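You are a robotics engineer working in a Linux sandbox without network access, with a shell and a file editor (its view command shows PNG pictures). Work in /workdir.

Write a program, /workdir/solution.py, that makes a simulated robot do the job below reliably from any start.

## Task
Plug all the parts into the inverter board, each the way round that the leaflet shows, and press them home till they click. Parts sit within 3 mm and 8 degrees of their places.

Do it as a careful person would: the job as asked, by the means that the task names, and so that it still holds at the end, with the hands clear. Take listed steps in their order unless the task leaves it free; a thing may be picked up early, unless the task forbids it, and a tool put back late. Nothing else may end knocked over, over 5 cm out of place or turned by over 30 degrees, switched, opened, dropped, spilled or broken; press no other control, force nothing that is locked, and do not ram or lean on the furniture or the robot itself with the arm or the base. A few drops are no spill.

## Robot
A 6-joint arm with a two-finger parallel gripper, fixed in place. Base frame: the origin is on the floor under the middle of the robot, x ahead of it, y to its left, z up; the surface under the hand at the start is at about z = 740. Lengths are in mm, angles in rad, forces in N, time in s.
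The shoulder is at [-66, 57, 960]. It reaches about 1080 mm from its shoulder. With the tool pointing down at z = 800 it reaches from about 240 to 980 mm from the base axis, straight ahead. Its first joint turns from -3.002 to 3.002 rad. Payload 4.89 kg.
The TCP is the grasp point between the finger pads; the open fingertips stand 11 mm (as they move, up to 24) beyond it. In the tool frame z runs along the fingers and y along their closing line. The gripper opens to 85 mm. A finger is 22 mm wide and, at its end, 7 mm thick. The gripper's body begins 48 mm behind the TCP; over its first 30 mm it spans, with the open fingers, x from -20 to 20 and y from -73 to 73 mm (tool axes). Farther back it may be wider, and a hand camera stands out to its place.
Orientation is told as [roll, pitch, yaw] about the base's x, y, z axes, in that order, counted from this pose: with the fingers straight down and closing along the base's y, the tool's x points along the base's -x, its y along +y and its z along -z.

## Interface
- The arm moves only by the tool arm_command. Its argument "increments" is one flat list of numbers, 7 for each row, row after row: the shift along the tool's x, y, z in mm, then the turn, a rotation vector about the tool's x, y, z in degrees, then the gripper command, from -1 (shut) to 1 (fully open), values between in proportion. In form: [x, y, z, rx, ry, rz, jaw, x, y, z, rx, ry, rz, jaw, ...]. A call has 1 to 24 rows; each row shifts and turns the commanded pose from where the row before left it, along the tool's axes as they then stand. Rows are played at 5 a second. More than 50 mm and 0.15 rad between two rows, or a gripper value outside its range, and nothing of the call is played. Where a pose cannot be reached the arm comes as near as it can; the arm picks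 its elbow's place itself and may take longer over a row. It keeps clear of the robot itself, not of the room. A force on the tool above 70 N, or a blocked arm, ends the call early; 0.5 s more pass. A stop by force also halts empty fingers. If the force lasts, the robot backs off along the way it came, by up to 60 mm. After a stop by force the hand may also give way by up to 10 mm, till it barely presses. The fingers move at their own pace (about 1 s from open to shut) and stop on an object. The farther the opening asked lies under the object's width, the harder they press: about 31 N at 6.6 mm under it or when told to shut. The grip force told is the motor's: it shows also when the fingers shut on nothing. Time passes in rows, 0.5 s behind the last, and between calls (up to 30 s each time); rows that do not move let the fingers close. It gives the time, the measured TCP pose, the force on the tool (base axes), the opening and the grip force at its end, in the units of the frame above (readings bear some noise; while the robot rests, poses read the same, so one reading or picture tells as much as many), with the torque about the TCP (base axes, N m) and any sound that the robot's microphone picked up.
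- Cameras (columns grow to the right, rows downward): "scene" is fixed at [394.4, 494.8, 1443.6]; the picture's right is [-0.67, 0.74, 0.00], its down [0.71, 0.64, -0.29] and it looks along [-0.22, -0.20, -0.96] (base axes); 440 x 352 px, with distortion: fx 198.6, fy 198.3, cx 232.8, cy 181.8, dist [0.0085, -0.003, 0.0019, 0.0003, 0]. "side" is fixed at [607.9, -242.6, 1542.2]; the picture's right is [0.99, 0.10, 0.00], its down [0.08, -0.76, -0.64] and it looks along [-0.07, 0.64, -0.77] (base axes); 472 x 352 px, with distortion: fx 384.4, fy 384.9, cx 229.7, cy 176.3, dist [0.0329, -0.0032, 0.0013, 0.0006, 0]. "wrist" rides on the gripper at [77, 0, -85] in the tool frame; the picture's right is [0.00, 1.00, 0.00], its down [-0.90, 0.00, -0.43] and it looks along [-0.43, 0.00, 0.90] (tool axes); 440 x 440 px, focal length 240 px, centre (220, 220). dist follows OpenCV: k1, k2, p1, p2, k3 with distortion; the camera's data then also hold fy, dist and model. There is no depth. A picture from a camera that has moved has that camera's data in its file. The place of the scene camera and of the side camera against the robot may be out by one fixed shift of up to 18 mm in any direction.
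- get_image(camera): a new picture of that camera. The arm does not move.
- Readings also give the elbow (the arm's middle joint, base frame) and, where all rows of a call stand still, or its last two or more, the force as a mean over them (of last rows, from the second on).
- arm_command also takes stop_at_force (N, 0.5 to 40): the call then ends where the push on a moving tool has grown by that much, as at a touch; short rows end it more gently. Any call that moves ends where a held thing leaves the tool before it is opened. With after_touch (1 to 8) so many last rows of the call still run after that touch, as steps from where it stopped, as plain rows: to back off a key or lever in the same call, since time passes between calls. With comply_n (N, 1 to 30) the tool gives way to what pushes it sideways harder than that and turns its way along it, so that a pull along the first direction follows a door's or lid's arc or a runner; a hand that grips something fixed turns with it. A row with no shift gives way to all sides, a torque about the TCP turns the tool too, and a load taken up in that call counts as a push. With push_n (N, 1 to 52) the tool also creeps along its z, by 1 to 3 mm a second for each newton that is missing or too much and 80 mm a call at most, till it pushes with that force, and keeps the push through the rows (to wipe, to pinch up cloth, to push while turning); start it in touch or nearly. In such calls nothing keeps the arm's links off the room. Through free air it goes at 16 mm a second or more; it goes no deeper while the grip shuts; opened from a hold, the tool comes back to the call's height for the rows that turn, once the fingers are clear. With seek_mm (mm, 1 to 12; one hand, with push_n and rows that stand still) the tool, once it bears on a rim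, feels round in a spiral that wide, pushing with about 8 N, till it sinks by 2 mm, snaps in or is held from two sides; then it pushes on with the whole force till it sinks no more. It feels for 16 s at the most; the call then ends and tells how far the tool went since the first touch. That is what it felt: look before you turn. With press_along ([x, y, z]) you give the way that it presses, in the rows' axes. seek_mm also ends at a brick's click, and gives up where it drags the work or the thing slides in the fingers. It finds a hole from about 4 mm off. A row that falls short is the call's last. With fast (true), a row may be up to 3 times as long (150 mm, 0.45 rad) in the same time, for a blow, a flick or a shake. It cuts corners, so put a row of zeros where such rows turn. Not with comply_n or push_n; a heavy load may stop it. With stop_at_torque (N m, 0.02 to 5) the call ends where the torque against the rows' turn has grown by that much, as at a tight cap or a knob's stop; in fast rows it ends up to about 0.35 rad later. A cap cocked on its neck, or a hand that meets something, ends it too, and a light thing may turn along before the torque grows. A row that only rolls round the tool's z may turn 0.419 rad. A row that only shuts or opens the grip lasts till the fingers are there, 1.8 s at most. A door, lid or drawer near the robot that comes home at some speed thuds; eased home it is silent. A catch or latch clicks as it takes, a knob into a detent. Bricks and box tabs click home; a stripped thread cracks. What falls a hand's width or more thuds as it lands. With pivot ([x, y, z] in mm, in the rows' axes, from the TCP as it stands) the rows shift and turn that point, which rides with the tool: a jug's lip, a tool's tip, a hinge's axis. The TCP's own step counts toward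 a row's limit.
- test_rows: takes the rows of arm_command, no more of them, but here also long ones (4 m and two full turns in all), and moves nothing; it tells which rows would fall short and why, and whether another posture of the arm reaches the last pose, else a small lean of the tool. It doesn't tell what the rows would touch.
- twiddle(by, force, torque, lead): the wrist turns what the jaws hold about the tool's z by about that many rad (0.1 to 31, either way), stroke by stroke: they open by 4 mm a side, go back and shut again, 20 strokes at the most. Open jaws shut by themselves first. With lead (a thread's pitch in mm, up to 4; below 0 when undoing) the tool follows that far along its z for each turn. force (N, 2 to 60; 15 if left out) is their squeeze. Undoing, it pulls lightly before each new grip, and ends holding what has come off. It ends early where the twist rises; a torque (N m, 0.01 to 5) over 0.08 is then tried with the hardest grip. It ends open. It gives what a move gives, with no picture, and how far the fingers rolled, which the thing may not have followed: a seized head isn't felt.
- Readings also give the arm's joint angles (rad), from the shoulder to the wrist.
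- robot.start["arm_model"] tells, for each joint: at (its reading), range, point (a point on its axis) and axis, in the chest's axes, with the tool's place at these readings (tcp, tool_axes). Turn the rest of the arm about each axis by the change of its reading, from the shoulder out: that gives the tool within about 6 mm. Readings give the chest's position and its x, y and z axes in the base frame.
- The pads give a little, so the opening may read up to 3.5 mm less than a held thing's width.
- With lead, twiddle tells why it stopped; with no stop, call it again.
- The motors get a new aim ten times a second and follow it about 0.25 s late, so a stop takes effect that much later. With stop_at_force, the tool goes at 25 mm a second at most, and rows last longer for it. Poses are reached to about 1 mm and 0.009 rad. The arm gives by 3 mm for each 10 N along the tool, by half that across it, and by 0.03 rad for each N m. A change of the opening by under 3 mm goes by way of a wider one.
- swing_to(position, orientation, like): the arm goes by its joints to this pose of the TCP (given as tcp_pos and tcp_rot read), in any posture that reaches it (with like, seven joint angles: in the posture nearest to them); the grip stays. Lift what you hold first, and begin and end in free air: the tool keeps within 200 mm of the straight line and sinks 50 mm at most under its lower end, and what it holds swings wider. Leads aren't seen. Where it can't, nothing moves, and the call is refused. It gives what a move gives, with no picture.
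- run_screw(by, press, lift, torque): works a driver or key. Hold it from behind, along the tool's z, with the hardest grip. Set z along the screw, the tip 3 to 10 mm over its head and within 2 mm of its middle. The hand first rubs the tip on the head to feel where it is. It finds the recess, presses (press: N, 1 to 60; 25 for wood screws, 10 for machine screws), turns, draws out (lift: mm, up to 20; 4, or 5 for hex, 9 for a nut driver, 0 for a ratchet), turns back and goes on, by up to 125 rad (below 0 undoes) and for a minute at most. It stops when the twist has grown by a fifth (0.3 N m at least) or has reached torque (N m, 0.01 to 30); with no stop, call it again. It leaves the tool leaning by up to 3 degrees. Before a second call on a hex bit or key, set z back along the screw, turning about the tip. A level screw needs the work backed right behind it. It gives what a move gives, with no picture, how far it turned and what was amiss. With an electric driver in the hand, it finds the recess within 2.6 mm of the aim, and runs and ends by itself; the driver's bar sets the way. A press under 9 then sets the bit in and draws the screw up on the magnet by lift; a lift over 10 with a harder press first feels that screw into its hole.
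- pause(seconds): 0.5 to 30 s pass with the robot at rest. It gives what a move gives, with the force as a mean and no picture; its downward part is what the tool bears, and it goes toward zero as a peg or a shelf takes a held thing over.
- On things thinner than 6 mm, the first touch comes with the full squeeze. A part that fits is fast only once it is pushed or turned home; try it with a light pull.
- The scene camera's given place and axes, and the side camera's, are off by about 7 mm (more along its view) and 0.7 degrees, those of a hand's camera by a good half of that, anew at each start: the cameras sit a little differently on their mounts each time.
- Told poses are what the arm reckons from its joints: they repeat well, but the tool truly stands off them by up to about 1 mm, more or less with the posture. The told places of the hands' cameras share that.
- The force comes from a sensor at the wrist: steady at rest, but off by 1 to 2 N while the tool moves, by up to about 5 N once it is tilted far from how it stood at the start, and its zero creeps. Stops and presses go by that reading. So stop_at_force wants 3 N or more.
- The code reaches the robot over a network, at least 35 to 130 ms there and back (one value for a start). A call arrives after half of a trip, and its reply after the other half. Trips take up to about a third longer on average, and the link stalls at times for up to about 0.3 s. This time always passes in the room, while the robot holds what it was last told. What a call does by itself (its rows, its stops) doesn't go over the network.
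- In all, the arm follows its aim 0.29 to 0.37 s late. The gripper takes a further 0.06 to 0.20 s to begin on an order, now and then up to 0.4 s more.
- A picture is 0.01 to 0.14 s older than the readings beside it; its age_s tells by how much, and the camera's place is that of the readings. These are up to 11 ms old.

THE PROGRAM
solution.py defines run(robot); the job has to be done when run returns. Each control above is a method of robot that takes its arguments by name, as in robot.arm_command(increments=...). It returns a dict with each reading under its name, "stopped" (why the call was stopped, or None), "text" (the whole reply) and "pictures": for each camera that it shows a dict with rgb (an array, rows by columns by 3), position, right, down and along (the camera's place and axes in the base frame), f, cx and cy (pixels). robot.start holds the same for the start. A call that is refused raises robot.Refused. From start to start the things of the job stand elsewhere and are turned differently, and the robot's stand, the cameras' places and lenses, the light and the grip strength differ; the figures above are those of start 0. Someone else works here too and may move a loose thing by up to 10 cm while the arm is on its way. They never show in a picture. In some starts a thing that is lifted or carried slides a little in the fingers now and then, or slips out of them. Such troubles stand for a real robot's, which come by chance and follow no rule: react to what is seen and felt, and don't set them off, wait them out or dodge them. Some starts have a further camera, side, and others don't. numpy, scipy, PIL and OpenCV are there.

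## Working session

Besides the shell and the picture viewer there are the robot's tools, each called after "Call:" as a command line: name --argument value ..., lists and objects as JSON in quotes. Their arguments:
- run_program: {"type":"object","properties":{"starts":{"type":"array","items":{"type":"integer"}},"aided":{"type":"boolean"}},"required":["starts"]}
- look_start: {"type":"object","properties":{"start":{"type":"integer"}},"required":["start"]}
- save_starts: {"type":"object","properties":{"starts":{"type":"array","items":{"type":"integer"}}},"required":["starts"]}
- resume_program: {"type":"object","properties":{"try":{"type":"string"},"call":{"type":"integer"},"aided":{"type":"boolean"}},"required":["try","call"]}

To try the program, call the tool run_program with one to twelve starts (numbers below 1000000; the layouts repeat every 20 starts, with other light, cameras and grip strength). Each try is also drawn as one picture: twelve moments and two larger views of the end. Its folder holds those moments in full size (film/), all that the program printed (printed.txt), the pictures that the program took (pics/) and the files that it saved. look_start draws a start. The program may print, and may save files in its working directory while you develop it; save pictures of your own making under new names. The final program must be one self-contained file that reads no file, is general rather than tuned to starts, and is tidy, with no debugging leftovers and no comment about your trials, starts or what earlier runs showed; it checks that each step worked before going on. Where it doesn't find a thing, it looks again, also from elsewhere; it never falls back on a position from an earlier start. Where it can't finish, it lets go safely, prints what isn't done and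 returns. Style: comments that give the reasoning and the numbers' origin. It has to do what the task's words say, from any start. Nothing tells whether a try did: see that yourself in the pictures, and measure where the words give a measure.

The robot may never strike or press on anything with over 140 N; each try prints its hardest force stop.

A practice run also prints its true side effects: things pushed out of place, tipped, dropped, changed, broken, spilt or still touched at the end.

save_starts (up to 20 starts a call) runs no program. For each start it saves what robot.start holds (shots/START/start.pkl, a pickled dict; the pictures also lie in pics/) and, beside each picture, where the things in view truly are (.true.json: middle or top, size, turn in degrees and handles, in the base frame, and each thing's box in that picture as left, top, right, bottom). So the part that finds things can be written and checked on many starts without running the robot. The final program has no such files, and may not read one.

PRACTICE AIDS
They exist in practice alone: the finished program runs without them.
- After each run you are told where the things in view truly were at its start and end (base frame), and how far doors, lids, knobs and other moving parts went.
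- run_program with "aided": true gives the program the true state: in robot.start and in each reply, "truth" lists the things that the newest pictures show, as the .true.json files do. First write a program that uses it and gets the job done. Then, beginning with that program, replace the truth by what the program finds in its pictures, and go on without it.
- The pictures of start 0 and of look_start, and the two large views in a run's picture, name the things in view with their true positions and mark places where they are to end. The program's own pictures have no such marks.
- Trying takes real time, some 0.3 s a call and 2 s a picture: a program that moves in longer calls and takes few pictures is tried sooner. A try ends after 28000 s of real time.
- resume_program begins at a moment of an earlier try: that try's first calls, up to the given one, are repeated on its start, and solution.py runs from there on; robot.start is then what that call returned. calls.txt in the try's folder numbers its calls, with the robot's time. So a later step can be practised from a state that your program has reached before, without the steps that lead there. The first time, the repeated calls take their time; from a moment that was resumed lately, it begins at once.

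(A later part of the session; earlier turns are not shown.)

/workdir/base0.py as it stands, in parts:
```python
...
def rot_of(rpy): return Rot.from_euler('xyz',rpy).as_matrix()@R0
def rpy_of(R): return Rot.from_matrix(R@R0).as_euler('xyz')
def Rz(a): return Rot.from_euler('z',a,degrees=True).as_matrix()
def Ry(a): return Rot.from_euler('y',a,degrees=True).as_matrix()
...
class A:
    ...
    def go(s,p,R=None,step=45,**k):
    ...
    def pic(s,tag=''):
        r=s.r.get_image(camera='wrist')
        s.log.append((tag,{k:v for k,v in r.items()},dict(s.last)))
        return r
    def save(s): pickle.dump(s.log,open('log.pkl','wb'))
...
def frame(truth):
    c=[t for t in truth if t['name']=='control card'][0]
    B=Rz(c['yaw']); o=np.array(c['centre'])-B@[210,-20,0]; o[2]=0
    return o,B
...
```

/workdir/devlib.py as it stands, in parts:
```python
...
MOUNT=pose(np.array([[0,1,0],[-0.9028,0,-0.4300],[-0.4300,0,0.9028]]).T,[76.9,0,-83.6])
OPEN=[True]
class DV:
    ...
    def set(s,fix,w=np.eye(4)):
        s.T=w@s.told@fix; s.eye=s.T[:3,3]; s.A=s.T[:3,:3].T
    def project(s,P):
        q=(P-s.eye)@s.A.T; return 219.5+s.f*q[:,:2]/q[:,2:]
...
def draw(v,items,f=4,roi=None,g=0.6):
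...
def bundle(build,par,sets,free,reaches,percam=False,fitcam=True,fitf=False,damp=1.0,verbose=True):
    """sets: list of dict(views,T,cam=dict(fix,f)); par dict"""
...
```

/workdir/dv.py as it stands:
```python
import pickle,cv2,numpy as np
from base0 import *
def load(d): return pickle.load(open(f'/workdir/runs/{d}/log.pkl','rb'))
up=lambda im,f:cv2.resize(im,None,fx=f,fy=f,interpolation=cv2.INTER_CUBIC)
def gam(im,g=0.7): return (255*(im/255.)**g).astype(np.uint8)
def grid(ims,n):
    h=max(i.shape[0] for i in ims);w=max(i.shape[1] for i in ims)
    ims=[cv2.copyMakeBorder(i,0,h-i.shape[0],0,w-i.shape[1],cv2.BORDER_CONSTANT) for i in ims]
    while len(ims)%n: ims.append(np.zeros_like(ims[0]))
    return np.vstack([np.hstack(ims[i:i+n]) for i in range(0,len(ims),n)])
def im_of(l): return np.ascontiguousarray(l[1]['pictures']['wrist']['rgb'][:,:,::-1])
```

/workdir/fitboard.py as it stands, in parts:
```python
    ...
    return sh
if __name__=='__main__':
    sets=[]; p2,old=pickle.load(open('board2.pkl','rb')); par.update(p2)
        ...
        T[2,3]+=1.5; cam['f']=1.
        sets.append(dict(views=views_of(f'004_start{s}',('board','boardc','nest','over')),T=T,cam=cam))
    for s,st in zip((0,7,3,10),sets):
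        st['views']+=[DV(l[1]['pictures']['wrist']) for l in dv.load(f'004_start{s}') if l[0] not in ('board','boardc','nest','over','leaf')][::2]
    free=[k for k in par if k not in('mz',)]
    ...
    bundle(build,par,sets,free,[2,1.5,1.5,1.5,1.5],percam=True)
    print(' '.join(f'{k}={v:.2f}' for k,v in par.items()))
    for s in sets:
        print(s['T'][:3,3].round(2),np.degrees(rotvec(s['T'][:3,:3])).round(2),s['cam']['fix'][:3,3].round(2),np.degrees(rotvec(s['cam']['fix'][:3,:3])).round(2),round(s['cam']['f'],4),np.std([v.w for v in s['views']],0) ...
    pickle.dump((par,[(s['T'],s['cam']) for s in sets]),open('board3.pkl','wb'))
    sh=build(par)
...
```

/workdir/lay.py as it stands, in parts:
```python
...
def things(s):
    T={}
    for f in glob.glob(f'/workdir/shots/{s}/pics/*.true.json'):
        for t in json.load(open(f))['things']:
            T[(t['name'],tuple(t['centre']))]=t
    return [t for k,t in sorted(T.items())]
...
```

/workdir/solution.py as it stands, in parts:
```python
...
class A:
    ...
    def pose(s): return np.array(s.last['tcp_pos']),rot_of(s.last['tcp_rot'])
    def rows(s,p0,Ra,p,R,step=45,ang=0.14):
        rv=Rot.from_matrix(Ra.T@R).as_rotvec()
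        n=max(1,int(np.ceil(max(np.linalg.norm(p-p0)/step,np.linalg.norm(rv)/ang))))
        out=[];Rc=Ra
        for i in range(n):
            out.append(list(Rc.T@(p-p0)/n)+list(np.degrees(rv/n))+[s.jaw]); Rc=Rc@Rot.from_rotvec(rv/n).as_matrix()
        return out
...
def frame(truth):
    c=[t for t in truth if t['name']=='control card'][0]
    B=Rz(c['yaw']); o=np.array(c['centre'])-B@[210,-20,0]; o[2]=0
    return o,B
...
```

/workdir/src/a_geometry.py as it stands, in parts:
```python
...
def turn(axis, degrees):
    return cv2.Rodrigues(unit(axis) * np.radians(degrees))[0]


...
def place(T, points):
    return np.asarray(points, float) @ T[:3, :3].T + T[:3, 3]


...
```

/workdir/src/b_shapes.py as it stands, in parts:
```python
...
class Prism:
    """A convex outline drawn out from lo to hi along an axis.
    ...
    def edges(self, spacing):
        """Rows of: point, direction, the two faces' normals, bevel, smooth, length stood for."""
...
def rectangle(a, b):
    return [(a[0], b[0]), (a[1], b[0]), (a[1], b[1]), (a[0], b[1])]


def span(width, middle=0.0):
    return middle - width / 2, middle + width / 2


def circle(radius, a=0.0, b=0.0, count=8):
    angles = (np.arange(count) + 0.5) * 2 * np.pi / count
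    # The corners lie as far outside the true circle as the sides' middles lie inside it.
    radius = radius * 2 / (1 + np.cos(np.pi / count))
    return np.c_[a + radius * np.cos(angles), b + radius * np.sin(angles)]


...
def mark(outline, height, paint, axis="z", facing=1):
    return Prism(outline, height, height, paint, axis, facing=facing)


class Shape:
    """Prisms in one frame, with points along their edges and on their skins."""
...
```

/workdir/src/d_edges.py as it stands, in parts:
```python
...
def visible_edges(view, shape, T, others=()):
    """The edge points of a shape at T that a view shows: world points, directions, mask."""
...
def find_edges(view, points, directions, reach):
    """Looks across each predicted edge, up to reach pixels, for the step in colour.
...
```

View /workdir/v/a.png

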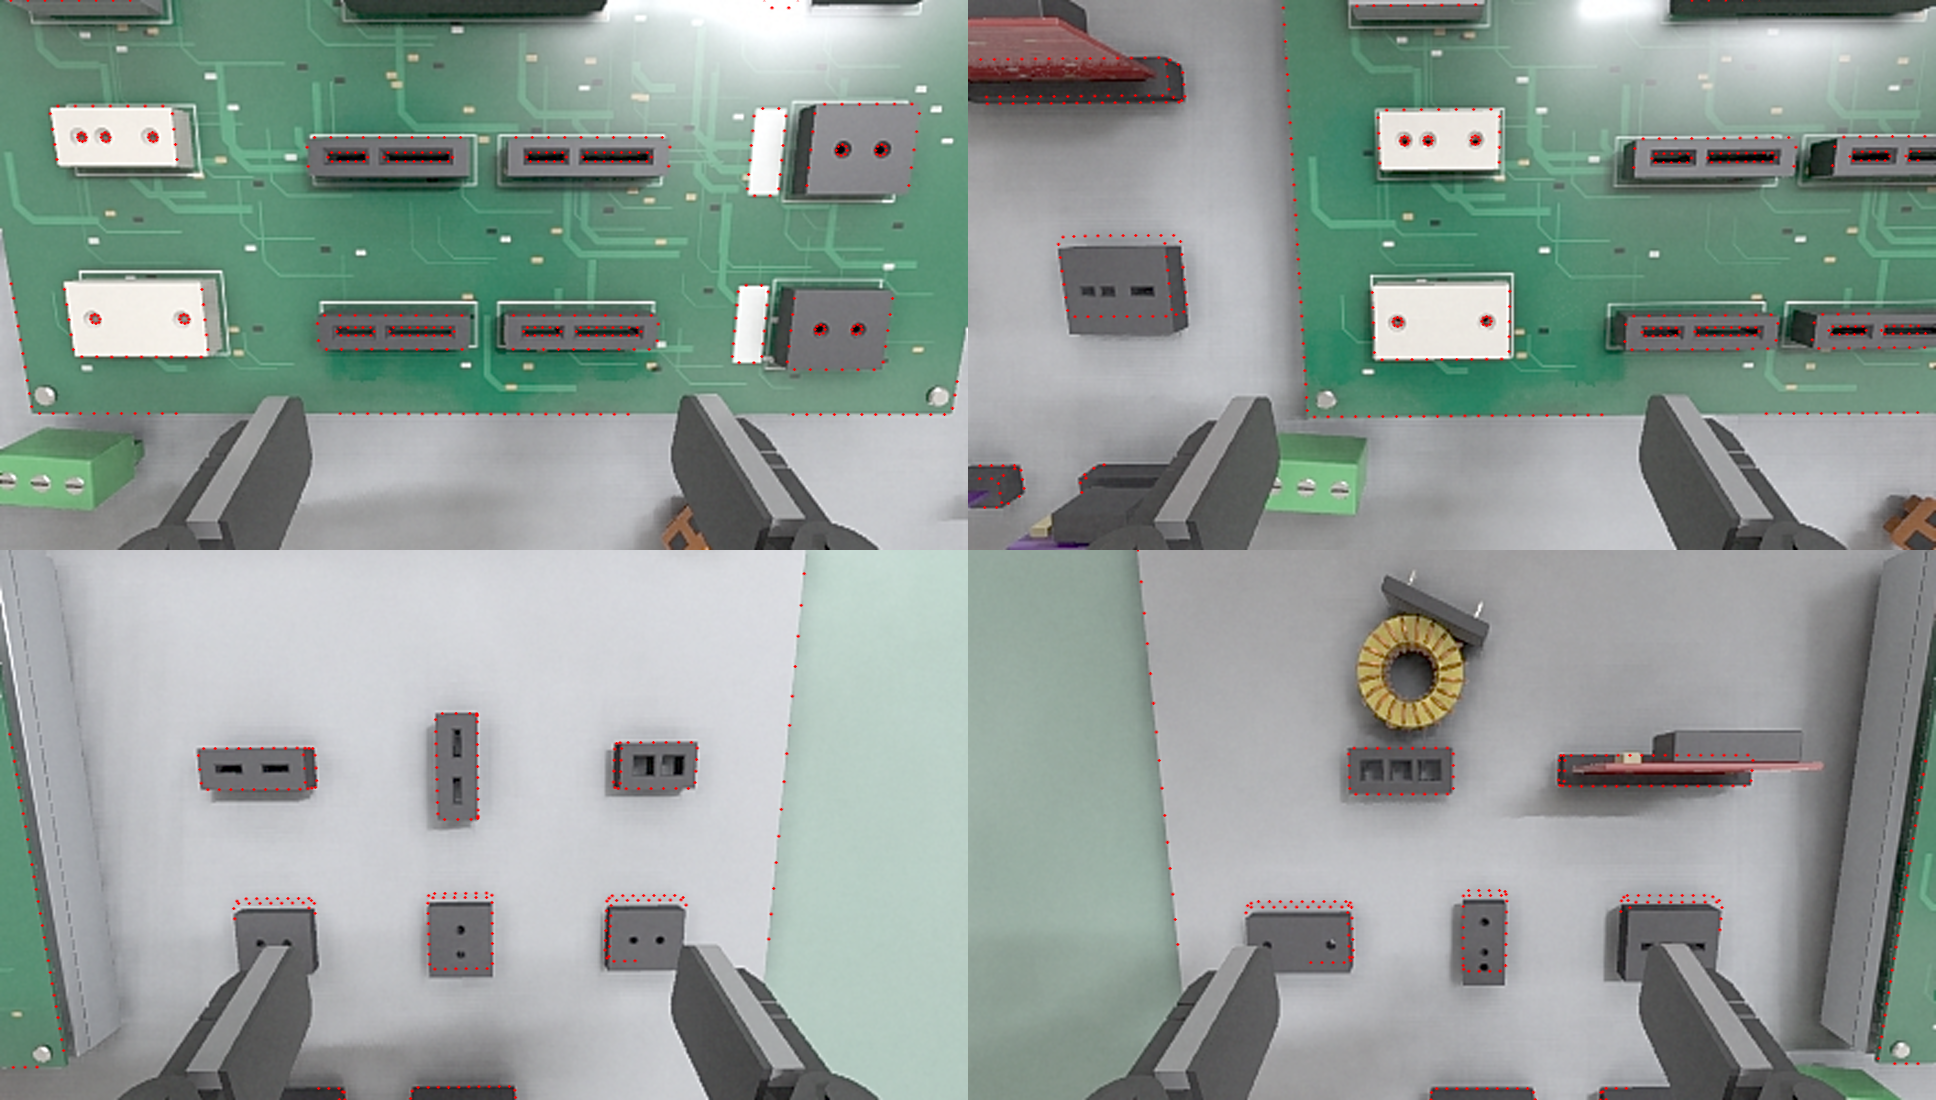

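```bash
cd /workdir
cat > fitparts.py <<'E'
from devlib import *
OPEN[0]=False
def pin(x,l,r=0.8): return Prism(circle(r,x,0,6),-l,0,'metal',smooth=True)
def cap(p):
    r=p['r'];a=np.radians(p['sa'])
    L=[Prism(circle(r,count=36),0,p['h'],'navy',bevel=p['b'],smooth=True),pin(-5,p['pl']),pin(5,p['pl']),
       mark(circle(p['dr'],count=24),p['h']+p['dh'],'metal'),box((p['t0'],p['t1']),span(p['tw']),(p['h']-0.3,p['h']+p['th']),'white')]
    return Shape(L,1.5,False)
def stripe(sh,p):
    r=p['r'];a=np.radians(p['sa']);rows=[]
    for s in (-1,1):
        n=np.array([np.cos(a),s*np.sin(a),0])
        for z in np.linspace(2,p['h']-2,22): rows.append(np.r_[n*(r+0.1)+[0,0,z],Z,n,n,0,0,1.5])
    sh.edges=np.vstack([sh.edges,rows]); return sh
def relay(p): return Shape([box(span(p['w']),span(p['d']),(0,p['h']),'black',p['b']),mark(rectangle((p['s0'],p['s1']),span(p['sw'])),p['h']+p['sh'],'white')]+[box(span(w,x),span(1.0),(-p['pl'],0),'metal') for x,w in ((-8,p['p0']),(3,p['p1']),(9.5,p['p1']))],1.5,False)
def sensor(p): return Shape([box(span(p['w']),span(p['d']),(0,p['h']),'blue',p['b']),mark([(p['a0'],-p['aw']),(p['a1'],-p['an']),(p['a1'],p['an']),(p['a0'],p['aw'])],p['h']+0.3,'white')]+[pin(x,p['pl']) for x in (-9,3,9)],1.5,False)
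def choke(p): return Shape([box(span(p['w']),span(p['d']),(0,p['h']),'black',p['b']),Prism(circle(p['r'],0,p['cz'],36),-p['t']/2,p['t']/2,'yellow','y',p['rb'],True)]+[mark(circle(p['ri'],0,p['cz'],18),s*p['t']/2,'hole','y',s) for s in (-1,1)]+[pin(x,p['pl']) for x in (-12,12)],1.5,False)
def fuse(p): return Shape([box(span(p['w']),span(p['d']),(0,p['h0']+.1),'yellow',p['b']),box(span(p['cw']),span(p['cd']),(p['h0'],p['h']),'yellow',p['b'])]+[box(span(p['pw'],x),span(p['pt']),(-p['pl'],0),'metal') for x in (-p['px'],p['px'])],1.5,False)
def term(xs):
    def f(p): return Shape([box(span(p['w']),span(p['d']),(0,p['h']),'c',p['b'])]+[box(span(p['pw'],x),span(p['pd']),(-p['pl'],0),'c',0.5) for x in xs]+[mark(circle(p['sr'],x,0,12),p['h']+p['sh'],'metal') for x in xs]+[mark(rectangle(span(p['ow'],x),(p['o0'],p['o1'])),-p['d']/2-p['oh'],'black','y',-1) for x in xs],1.5,False)
    return f
def card(p): return Shape([box(span(p['w']),span(p['t']),(0,p['h']),'c'),box((p['c0'],p['c1']),(-p['cy'],-p['t']/2),(p['z0'],p['z1']),'black',0.4),box((p['l0'],p['l1']),(-p['ly'],-p['t']/2),(p['lz0'],p['lz1']),'led',0.3)],1.5,False)
TP=dict(d=16.5,h=21,b=.7,pw=6,pd=6,pl=9,sr=2.8,sh=0.3,ow=6,o0=4,o1=12,oh=0.2)
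K={'round capacitor':(lambda p:stripe(cap(p),p),dict(r=15,h=39.5,b=1,pl=6,dr=11.5,dh=.2,t0=11.3,t1=14.8,tw=11,th=.6,sa=28)),
'black relay':(relay,dict(w=29,d=26,h=25,b=.7,s0=-13,s1=-6.5,sw=23,sh=.3,pl=9,p0=6,p1=3)),
'current sensor':(sensor,dict(w=30,d=14,h=27,b=.7,a0=-10,a1=10,aw=4,an=.5,pl=7)),
'ring choke':(choke,dict(w=38,d=20,h=4,b=.5,r=18.5,cz=23,t=14,rb=1.5,ri=9,pl=7)),
'yellow fuse':(fuse,dict(w=28,d=7.5,h0=18,h=22,cw=29,cd=9,b=.5,pw=8.5,pt=1.4,pl=12,px=8)),
'orange terminal block':(term((-5.1,5.1)),dict(TP,w=20)),'green terminal block':(term((-10.2,0,10.2)),dict(TP,w=30.5)),
'gate driver card':(card,dict(w=36,t=1.6,h=34,c0=-15,c1=7,cy=10,z0=13,z1=30,l0=10,l1=15,ly=4,lz0=21,lz1=29)),
'control card':(card,dict(w=60,t=1.6,h=40,c0=-26,c1=11,cy=10,z0=17,z1=36,l0=18,l1=23,ly=4,lz0=27,lz1=35))}
RES={'up':[np.eye(3)],'lie':[turn(X,90),turn(X,-90),turn(Y,90),turn(Y,-90)]}
if __name__=='__main__':
  cams=dict(zip((0,7,3,10),pickle.load(open('board3.pkl','rb'))[1])); out=[]; saved={}
  for name in sys.argv[1:] or K:
    build,par=K[name]; par={k:float(v) for k,v in par.items()}; sh=build(par); sets=[]
    for s in (0,7,3,10):
        L=[l for l in dv.load(f'004_start{s}') if l[0]==name]
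        if len(L)<5: continue
        vs=[DV(l[1]['pictures']['wrist']) for l in L]; Tb,cam=cams[s]
        for v in vs: v.set(cam['fix'])
        t=min([t for t in lay.things(s) if t['name']==name],key=lambda t:np.linalg.norm(vs[0].project(np.array([t['centre']]))-220))
        c=np.array(t['centre'])-[0,0,1.2]; mid=sh.middle-(Z*4 if 'card' in name else 0)
        Rs=RES['up'] if t['tilt']<45 else RES['lie'] if 'cap' not in name else [turn(X,90)@turn(Z,a) for a in range(0,360,30)]
        hy=[]
        for R0 in Rs:
            for a in range(0,360,6):
                R=turn(Z,a)@R0; T=pose(R,c-R@mid); sc=0
                for v in vs[::2]:
                    P,D,i=visible_edges(v,sh,T); g,off,cl=find_edges(v,P,D,2.5); sc+=((cl**2*np.exp(-off**2/3)-0.35)*sh.edges[i,14]).sum()
                hy.append((sc,T))
        best=[]
        for sc,T in sorted(hy,key=lambda h:-h[0])[:14]:
            st=dict(views=vs,T=T,cam=cam); bundle(lambda p:sh,par,[st],[],[4,3,3,2,2],fitcam=False,verbose=False); sc=0
            for v in vs:
                P,D,i=visible_edges(v,sh,st['T']); g,off,cl=find_edges(v,P,D,2.5); sc+=((cl**2*np.exp(-off**2/1.5)-0.35)*sh.edges[i,14]).sum()
            best.append((sc,st))
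        st=max(best,key=lambda b:b[0])[1]; st['t']=t; st['s']=s; sets.append(st)
    free=[k for k in par if k not in ('b','rb','pt')]
    bundle(build,par,sets,free,[4,3,3,2.5,2.5,2,2,2,2,1.5,1.5,1.5,1.5,1.5],fitcam=False,verbose=False,percam=True,damp=.7)
    print(name,' '.join(f'{k}={v:.2f}' for k,v in par.items())); sh=build(par)
    for st in sets:
        print('   ',st['s'],(place(st['T'],sh.middle)-st['t']['centre']).round(1),'z axis',st['T'][:3,2].round(2),'x',st['T'][:3,0].round(2),'low',place(st['T'],sh.corners)[:,2].min().round(1))
    saved[name]=(par,[(st['s'],st['T']) for st in sets])
    for k,i in enumerate((1,3,5,7)):
        st=sets[k%len(sets)]; out.append(draw(st['views'][i],[(sh,st['T'])],3.0,(170,170,270,270)))
  pickle.dump(saved,open('parts.pkl','wb'))
  cv2.imwrite('v/a.png',dv.grid(out,6))
E
export OMP_NUM_THREADS=1 OPENBLAS_NUM_THREADS=1; time python3 fitparts.py
```

```text
round capacitor r=14.81 h=40.27 b=1.00 pl=6.43 dr=11.49 dh=0.07 t0=11.11 t1=14.60 tw=11.39 th=0.14 sa=28.99
    0 [-0.3 -0.2 -2.1] z axis [-0.   -0.01  1.  ] x [-0.64  0.77  0.  ] low 737.5
    7 [-0.1 -0.3 -1.4] z axis [-0.05 -1.   -0.  ] x [ 0.93 -0.04  0.37] low 738.8
black relay w=28.60 d=25.55 h=25.41 b=0.70 s0=-12.68 s1=-6.05 sw=22.53 sh=0.52 pl=8.73 p0=5.44 p1=3.17
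    0 [-0.3 -0.5 -1.1] z axis [-0.01 -0.    1.  ] x [0.63 0.77 0.01] low 746.8
    7 [ 0.1 -0.4 -0.7] z axis [ 0.33 -0.94  0.01] x [ 0.01 -0.   -1.  ] low 738.8
current sensor w=29.58 d=12.91 h=27.54 b=0.70 a0=-9.52 a1=10.01 aw=4.60 an=0.90 pl=6.19
    0 [-0.7 -0.2 -1.2] z axis [-0.97  0.24 -0.01] x [-0.24 -0.97 -0.01] low 747.1
    10 [-0.1 -0.1 -0.7] z axis [ 0.08  1.   -0.01] x [-1.    0.08 -0.01] low 747.5
ring choke w=35.44 d=19.37 h=4.65 b=0.50 r=17.64 cz=23.27 t=12.45 rb=1.50 ri=9.23 pl=6.45
    7 [ 0.1 -1.2 -0.9] z axis [ 0.41  0.91 -0.06] x [ 0.91 -0.41  0.  ] low 747.1
    3 [ 0.4  0.5 -1.4] z axis [ 0.51 -0.86 -0.06] x [ 0.86  0.51 -0.  ] low 746.7
yellow fuse w=28.88 d=6.49 h0=18.48 h=21.88 cw=28.57 cd=8.46 b=0.50 pw=8.33 pt=1.40 pl=11.50 px=7.95
    0 [-0.2 -0.4 -1.4] z axis [0.98 0.2  0.05] x [ 0.2  -0.98 -0.  ] low 747.0
    7 [-0.  -0.9 -1.5] z axis [-1.    0.02  0.05] x [-0.02 -1.    0.  ] low 746.9
    3 [ 0.9  0.1 -1.1] z axis [-0.89 -0.44  0.1 ] x [-0.45  0.86 -0.24] low 738.8
    10 [ 0.7  0.3 -0.8] z axis [-0.98 -0.21  0.  ] x [ 0.21 -0.95  0.23] low 739.9
orange terminal block d=16.64 h=20.65 b=0.70 pw=5.75 pd=6.55 pl=8.29 sr=2.79 sh=0.37 ow=6.59 o0=5.98 o1=13.83 oh=0.15 w=20.03
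    0 [-0.3 -0.6 -1.7] z axis [-0.01  0.    1.  ] x [-0.71 -0.71 -0.  ] low 746.8
    3 [ 0.6 -0.6 -1. ] z axis [-0.95 -0.33 -0.02] x [-0.02 -0.01  1.  ] low 738.6
green terminal block d=16.38 h=20.76 b=0.70 pw=7.01 pd=4.75 pl=8.46 sr=2.91 sh=0.54 ow=6.58 o0=6.03 o1=14.29 oh=0.46 w=30.26
    0 [-0.4 -0.3 -1.8] z axis [-0.01  0.01  1.  ] x [-0.71 -0.7  -0.  ] low 746.6
    10 [ 0.6 -0.2 -0.4] z axis [-0.85 -0.53  0.02] x [ 0.53 -0.85  0.  ] low 747.3
gate driver card w=35.78 t=0.45 h=34.22 c0=-14.87 c1=6.21 cy=10.20 z0=15.47 z1=32.27 l0=9.70 l1=15.11 ly=4.25 lz0=21.24 lz1=29.32
    0 [-0.1 -0.9  2. ] z axis [-0.02 -0.02  1.  ] x [ 0.7  -0.71  0.  ] low 756.0
control card w=59.94 t=0.45 h=40.66 c0=-24.96 c1=10.36 cy=10.15 z0=20.19 z1=37.87 l0=18.37 l1=23.47 ly=4.02 lz0=27.59 lz1=35.73
    0 [-0.2 -0.3  1.9] z axis [-0.02 -0.02  1.  ] x [ 0.7  -0.71  0.  ] low 755.7
real	0m42.100s
user	0m40.698s
sys	0m0.496s
```

View /workdir/v/a.png

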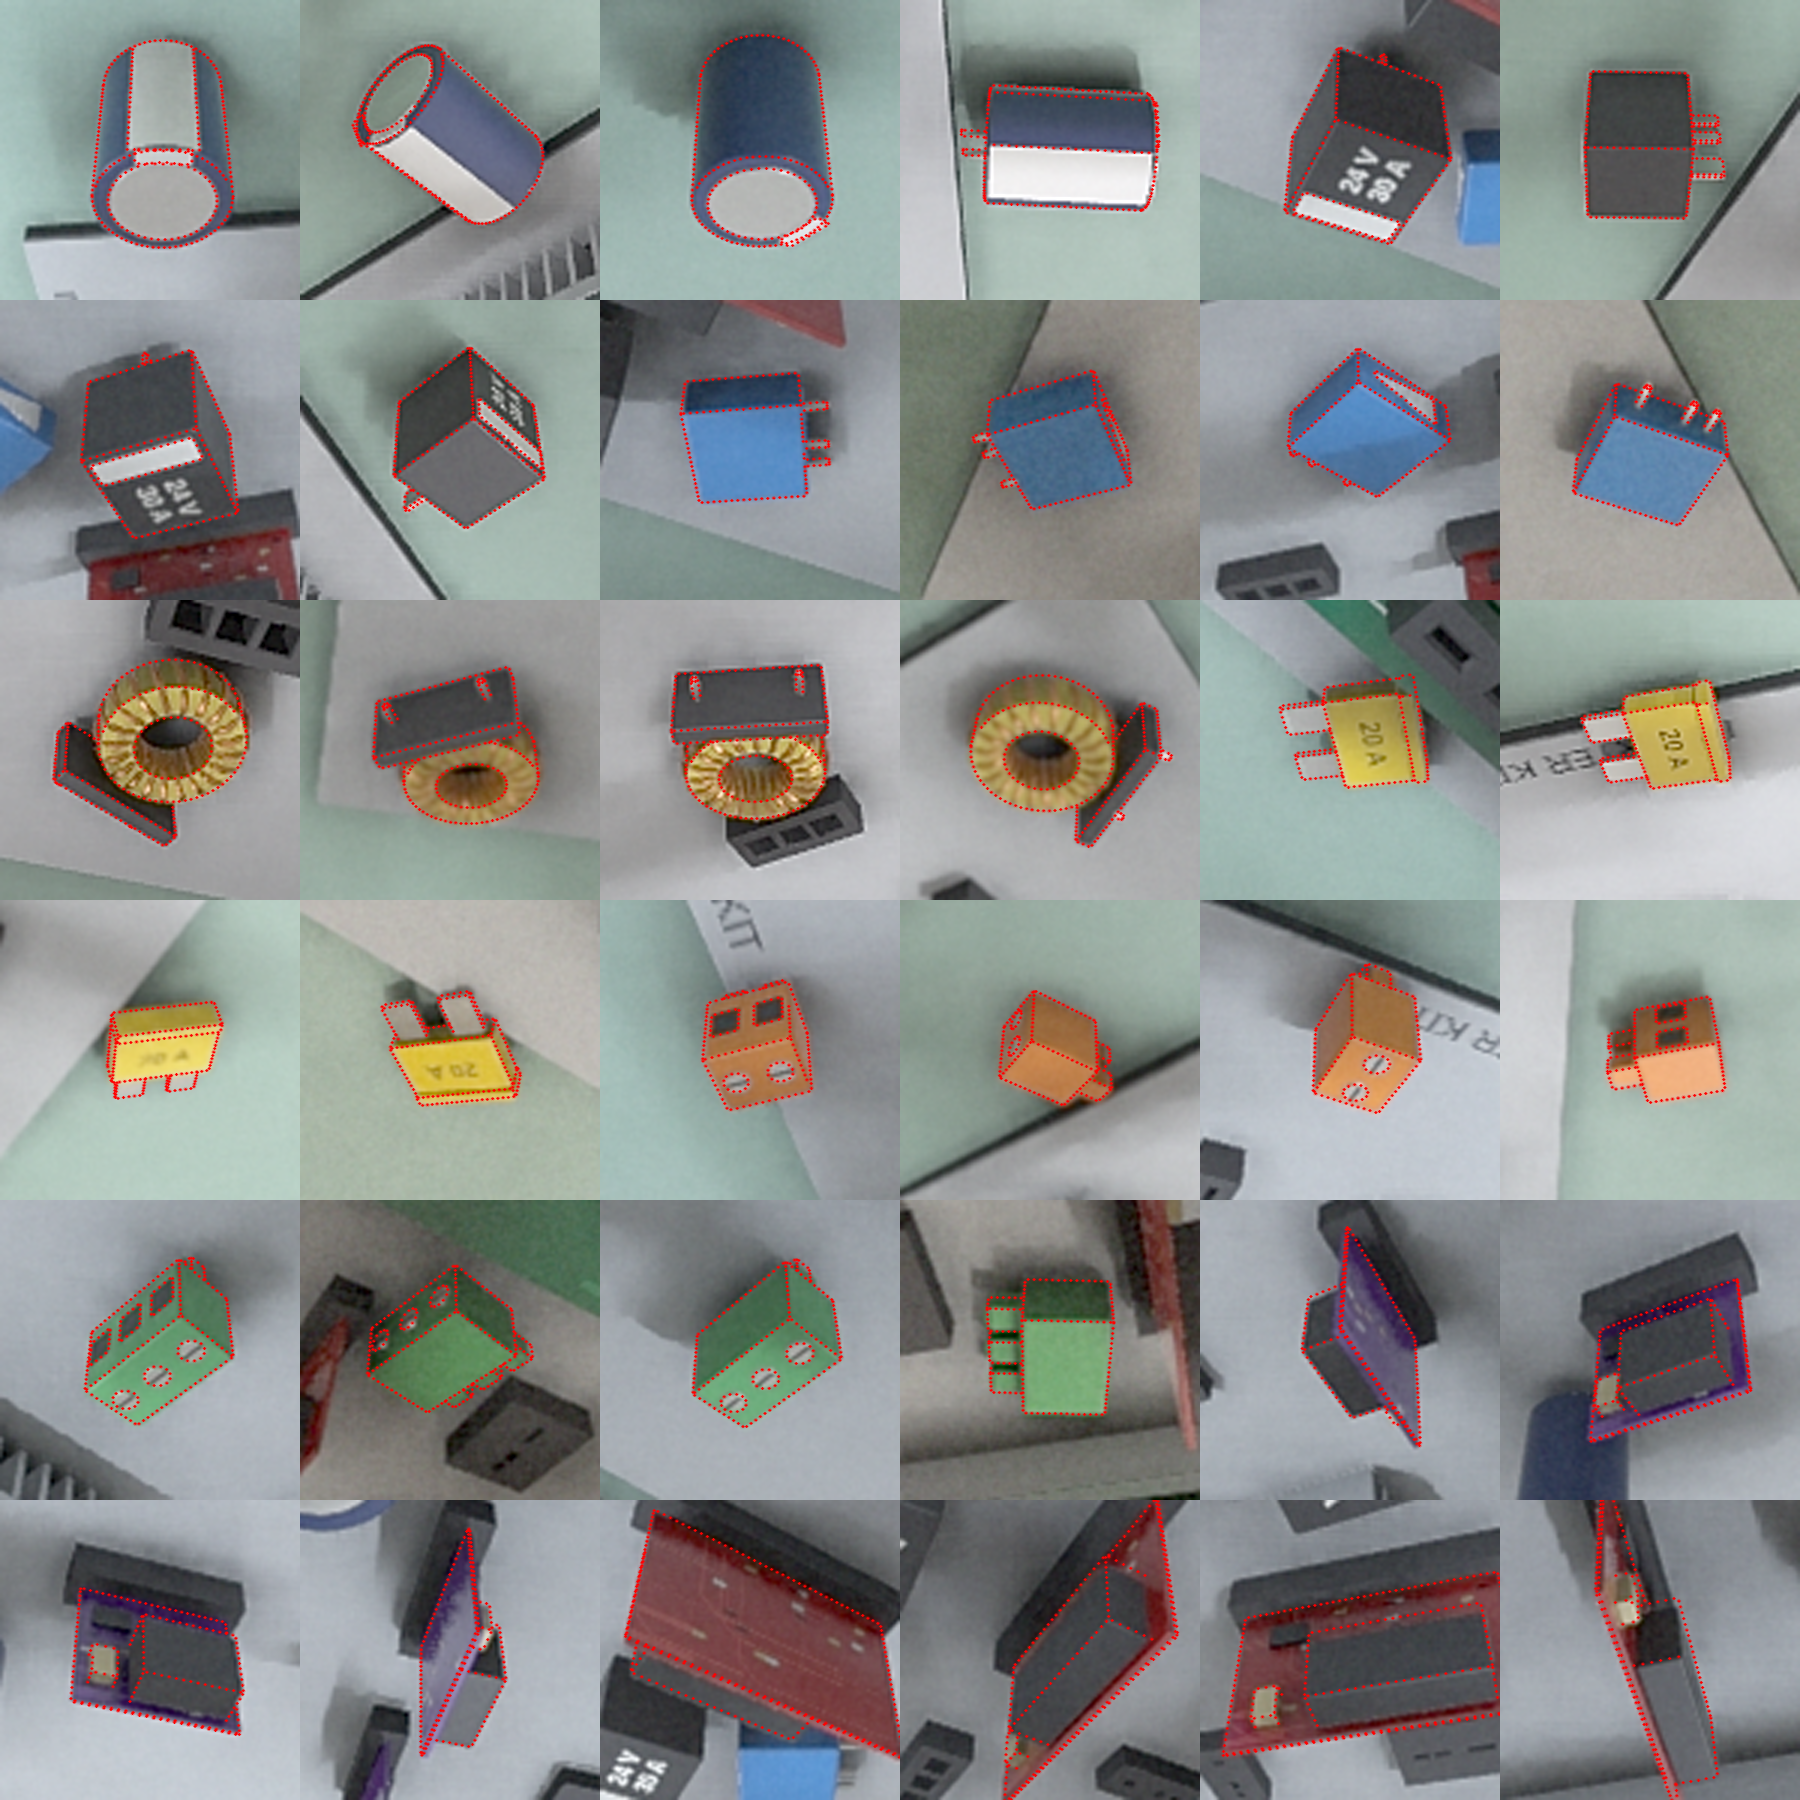

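```bash
cd /workdir; cat base0.py > solution.py; cat >> solution.py <<'E'
def run(robot):
    a=A(robot)
    o,B=frame(robot.start['truth'])
    W=lambda p:o+B@np.array(p,float)
    R=B@Rz(90)@R0
    def show(t,r=None):
        r=r or a.last
        j=robot.get_image(camera='wrist')['pictures']['wrist']
        A_=np.array([j['right'],j['down'],j['along']]).T; M=np.array([[0,1,0],[-0.9028,0,-0.4300],[-0.4300,0,0.9028]]).T
        Rt=A_@M.T; p=np.array(j['position'])-Rt@[76.9,0,-83.6]
        print(t,r['t'],r['tcp_pos'],p.round(2),np.degrees(rpy_of(Rt)).round(2),r['ft_force'],r['gripper_width'],r['stopped'])
    def cmd(rows,**k):
        a.last=robot.arm_command(increments=[float(x) for r in rows for x in r],**k)
    a.go(W([-60,170,850]),R); print('target',W([-60,170,850])); show('go')
    for i in range(3): cmd([[0,0,0,0,0,0,1]]); show('zero')
    for i in range(3): cmd([[0.3,0,0,0,0,0,1]]); show('0.3')
    cmd([[40,0,0,0,0,0,1]]); show('+40'); cmd([[-40,0,0,0,0,0,1]]); show('-40'); a.last=robot.pause(seconds=0.5); show('pause')
    for j in (0,-0.5,-1):
        cmd([[0,0,0,0,0,0,j]]); show(f'jaw{j}'); a.pic('jaw')
    cmd([[0,0,35,0,0,0,-1]]*2); show('down')
    cmd([[0,0,1,0,0,0,-1]]*15,stop_at_force=4); show('touch'); print(a.last['text'])
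    for i in range(3): cmd([[0,0,0,0,0,0,-1]]*2); show('zero')
    for i in range(3): cmd([[0,0,2,0,0,0,-1]]); show('+2')
    for i in range(2): cmd([[0,0,0,0,0,0,-1]]*2); show('zero')
    cmd([[0,0,-10,0,0,0,-1]]); show('-10')
    cmd([[0,0,-45,0,0,0,-1]]*4); a.jaw=-1
    c=robot.start['pictures']['scene']; eye=np.array(c['position']); al=np.array(c['along'])
    for nm,Rt in (('face',Rz(20)@Ry(-75)@R0),('side',Rz(20)@Ry(-75)@R0@Rz(90)),('back',Rz(20)@Ry(-75)@R0@Rz(170))):
        p=eye+al*250+Rt[:,2]*70
        try:
            a.last=robot.swing_to(position=[float(x) for x in p],orientation=[float(x) for x in rpy_of(Rt)])
        except robot.Refused as e: print(e); continue
        for j in (1,-0.3):
            cmd([[0,0,0,0,0,0,j]]*2)
            r=robot.get_image(camera='scene'); a.log.append((nm,r,dict(a.last)))
    a.save()
E
```

```text
(no output)
```

Call:
run_program --starts '[0]' --aided true

```text
start 0: the program ran to its end; ended at 53 s after 67 calls; force stops 0; side effects: none; picture: runs/005_start0/film.png
truly, at the start (base frame, mm): gate driver card middle [555.0, 555.0, 771.0], turned -45.0 degrees; gate driver card middle [505.0, 604.0, 771.0], turned -45.0 degrees; gate driver card middle [838.0, 272.0, 771.0], turned -45.0 degrees; gate driver card middle [887.0, 223.0, 771.0], turned -45.0 degrees; round capacitor middle [255.0, 595.0, 763.0], turned 130.0 degrees; round capacitor middle [428.0, 436.0, 771.0], turned -130.0 degrees; round capacitor middle [614.0, 551.0, 771.0], turned -11.0 degrees; ring choke middle [927.0, 294.0, 757.0], turned 3.0 degrees; current sensor middle [744.0, 103.0, 755.0], turned -104.0 degrees; control card middle [749.0, 169.0, 774.0], turned -45.0 degrees; black relay middle [710.0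, 140.0, 765.0], turned 50.0 degrees; yellow fuse middle [515.0, 269.0, 752.0], turned 102.0 degrees; yellow fuse middle [358.0, 659.0, 744.0], turned 101.0 degrees; orange terminal block middle [341.0, 454.0, 763.0], turned -135.0 degrees; green terminal block middle [786.0, 378.0, 763.0], turned -136.0 degrees
truly, at the end (base frame, mm): gate driver card middle [555.0, 555.0, 771.0], turned -45.0 degrees; gate driver card middle [505.0, 604.0, 771.0], turned -45.0 degrees; gate driver card middle [838.0, 272.0, 771.0], turned -45.0 degrees; gate driver card middle [887.0, 223.0, 771.0], turned -45.0 degrees; round capacitor middle [255.0, 595.0, 763.0], turned 130.0 degrees; round capacitor middle [428.0, 436.0, 771.0], turned -130.0 degrees; round capacitor middle [614.0, 551.0, 771.0], turned -11.0 degrees; ring choke middle [927.0, 294.0, 757.0], turned 3.0 degrees; current sensor middle [744.0, 103.0, 755.0], turned -104.0 degrees; control card middle [749.0, 169.0, 774.0], turned -45.0 degrees; black relay middle [710.0, 140.0, 765.0], turned 50.0 degrees; yellow fuse middle [515.0, 269.0, 752.0], turned 102.0 degrees; yellow fuse middle [358.0, 659.0, 744.0], turned 101.0 degrees; orange terminal block middle [341.0, 454.0, 763.0], turned -135.0 degrees; green terminal block middle [786.0, 378.0, 763.0], turned -136.0 degrees
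3.71 849.21] [ 0.11  0.07 44.77] [0.3, 0.1, 0.0] 85.1 None
+40 9.6 [663.1, 465.3, 849.6] [663.19 465.17 849.44] [ 0.11 -0.1  44.76] [-0.3, 0.0, 0.3] 85.1 None
-40 10.5 [692.1, 493.8, 848.7] [692.15 493.8  848.57] [ 0.1   0.24 44.76] [-0.1, 0.6, -0.7] 85.1 None
pause 11.6 [691.5, 493.0, 849.0] [691.94 493.19 849.42] [ 0.11  0.06 44.74] [-0.4, 0.5, -0.1] 85.1 None
jaw0 13.2 [691.5, 493.0, 849.0] [691.94 493.09 849.42] [ 0.11  0.06 44.75] [-0.1, 0.3, -0.1] 42.5 None
jaw-0.5 14.6 [691.5, 493.0, 849.0] [691.94 493.19 849.42] [ 0.11  0.06 44.74] [-0.3, -0.3, -0.7] 21.1 None
jaw-1 15.9 [691.5, 493.0, 849.0] [691.94 493.19 849.42] [ 0.11  0.06 44.74] [-0.3, -0.1, -0.3] 0.0 None
down 17.0 [691.6, 493.1, 779.7] [691.86 493.15 779.45] [ 0.13  0.11 44.75] [-0.4, 0.5, 0.1] 0.0 None
touch 19.6 [691.8, 493.3, 771.4] [692.   493.38 771.3 ] [ 0.11  0.08 44.77] [-0.4, 0.5, 0.7] 0.0 stopped in row 10: the force on the tool changed by as much as was asked; the commanded pose now lies on the row's line, as far along as the tool got
t: 19.6
tcp_pos: [691.8, 493.3, 771.4]
tcp_rot: [0.002, 0.0, 0.782]
ft_force: [-0.4, 0.5, 0.7]
torque: [-0.1, -0.07, 0.01]
gripper_width: 0.0
grasp_force: 23.0
joint angles: [0.496, 0.958, 0.0, 1.119, 2.079, 1.569, -0.286]
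elbow: [363.2, 171.1, 1204.0]
joints allow a turn about the tool's z of: [3.316, -2.618]
chest position: [-0.1, 0.1, 959.9]
chest axes: [[1.0, 0.0, 0.0], [0.0, 1.0, 0.0], [0.0, 0.0, 1.0]]
stopped in row 10: the force on the tool changed by as much as was asked; the commanded pose now lies on the row's line, as far along as the tool got
zero 20.7 [691.8, 493.3, 771.4] [692.02 493.4  771.31] [ 0.11  0.07 44.77] [-0.3, 0.4, -0.1] 0.0 None
zero 21.8 [691.8, 493.3, 771.4] [692.12 493.4  771.32] [ 0.11  0.06 44.77] [0.0, 0.5, 0.4] 0.0 None
zero 22.9 [691.8, 493.3, 771.4] [692.02 493.4  771.31] [ 0.11  0.07 44.77] [-0.2, 0.2, 0.1] 0.0 None
+2 23.8 [691.8, 493.3, 771.4] [692.03 493.39 771.22] [ 0.1   0.06 44.76] [-1.6, -0.2, 4.2] 0.0 None
+2 24.6 [691.8, 493.3, 771.3] [692.06 493.39 771.23] [ 0.08  0.05 44.77] [-2.6, -0.6, 7.8] 0.0 None
+2 25.5 [691.8, 493.3, 771.3] [692.06 493.47 771.22] [ 0.07  0.06 44.77] [-3.7, -1.7, 11.8] 0.0 None
zero 26.6 [691.9, 493.3, 771.3] [692.06 493.47 771.22] [ 0.07  0.06 44.77] [-3.4, -1.5, 11.7] 0.0 None
zero 27.7 [691.9, 493.3, 771.3] [692.06 493.47 771.22] [ 0.07  0.06 44.77] [-3.6, -1.5, 11.8] 0.0 None
-10 28.6 [691.5, 493.3, 775.2] [692.   493.39 775.2 ] [ 0.11  0.08 44.77] [-0.3, -0.2, -1.1] 0.0 None
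```

```bash
cd /workdir; head -9 runs/005_start0/printed.txt; python3 - <<'E'
from dv import *
L=load('005_start0')
out=[]
for l in L[3:]:
    j=l[1]['pictures']['scene']; d=l[2]; R=rot_of(d['tcp_rot']); p=np.array(d['tcp_pos'])
    im=up(gam(j['rgb'][:,:,::-1],0.5),4)
    A_=np.array([j['right'],j['down'],j['along']])
    def pr(q):
        q=A_@(p+R@np.array(q,float)-j['position']); return tuple(int(4*x) for x in (j['cx']+j['f']*q[0]/q[2],j['cy']+j['fy']*q[1]/q[2]))
    for z in range(-200,41,20):
        for s in range(-100,121,20):
            q=(0,s,z) if l[0]!='side' else (s,0,z)
            cv2.circle(im,pr(q),4 if s==0 or z%100==0 else 2,(0,0,255),-1)
    c=pr((0,0,-70)); out.append(im[max(c[1]-420,0):c[1]+420,max(c[0]-420,0):c[0]+420])
print(len(out))
cv2.imwrite('v/a.png',cv2.resize(grid(out[:3]+[np.vstack([np.hstack([gam(im_of(l))[220:,10:430] for l in L[:2]])]*1+[np.hstack([gam(im_of(L[2]))[220:,10:430]]*2)])],2),None,fx=.9,fy=.9))
E
```

```text
target [692.43145751 494.26911935 850.        ]
go 3.4 [692.6, 493.4, 849.0] [693.03 493.36 848.8 ] [ 0.19  0.22 44.81] [-0.5, -0.5, 0.2] 85.1 None
zero 4.3 [692.1, 494.5, 849.0] [692.22 494.47 849.1 ] [ 0.1   0.08 44.77] [0.4, -0.1, -0.1] 85.1 None
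zero 5.2 [692.1, 494.5, 849.1] [692.21 494.47 849.1 ] [ 0.1   0.08 44.76] [-0.2, 0.4, 0.2] 85.1 None
zero 6.1 [692.1, 494.5, 849.0] [692.21 494.47 849.1 ] [ 0.1   0.08 44.76] [-0.2, 0.1, 0.2] 85.1 None
0.3 6.9 [692.1, 494.5, 849.0] [692.21 494.47 849.1 ] [ 0.1   0.08 44.76] [-0.1, 0.3, 0.3] 85.1 None
0.3 7.8 [692.1, 494.5, 849.0] [692.21 494.47 849.1 ] [ 0.1   0.08 44.76] [-0.2, 0.1, 0.0] 85.1 None
0.3 8.7 [691.3, 493.8, 849.1] [691.51 493.71 849.21] [ 0.11  0.07 44.77] [0.3, 0.1, 0.0] 85.1 None
+40 9.6 [663.1, 465.3, 849.6] [663.19 465.17 849.44] [ 0.11 -0.1  44.76] [-0.3, 0.0, 0.3] 85.1 None
6
```

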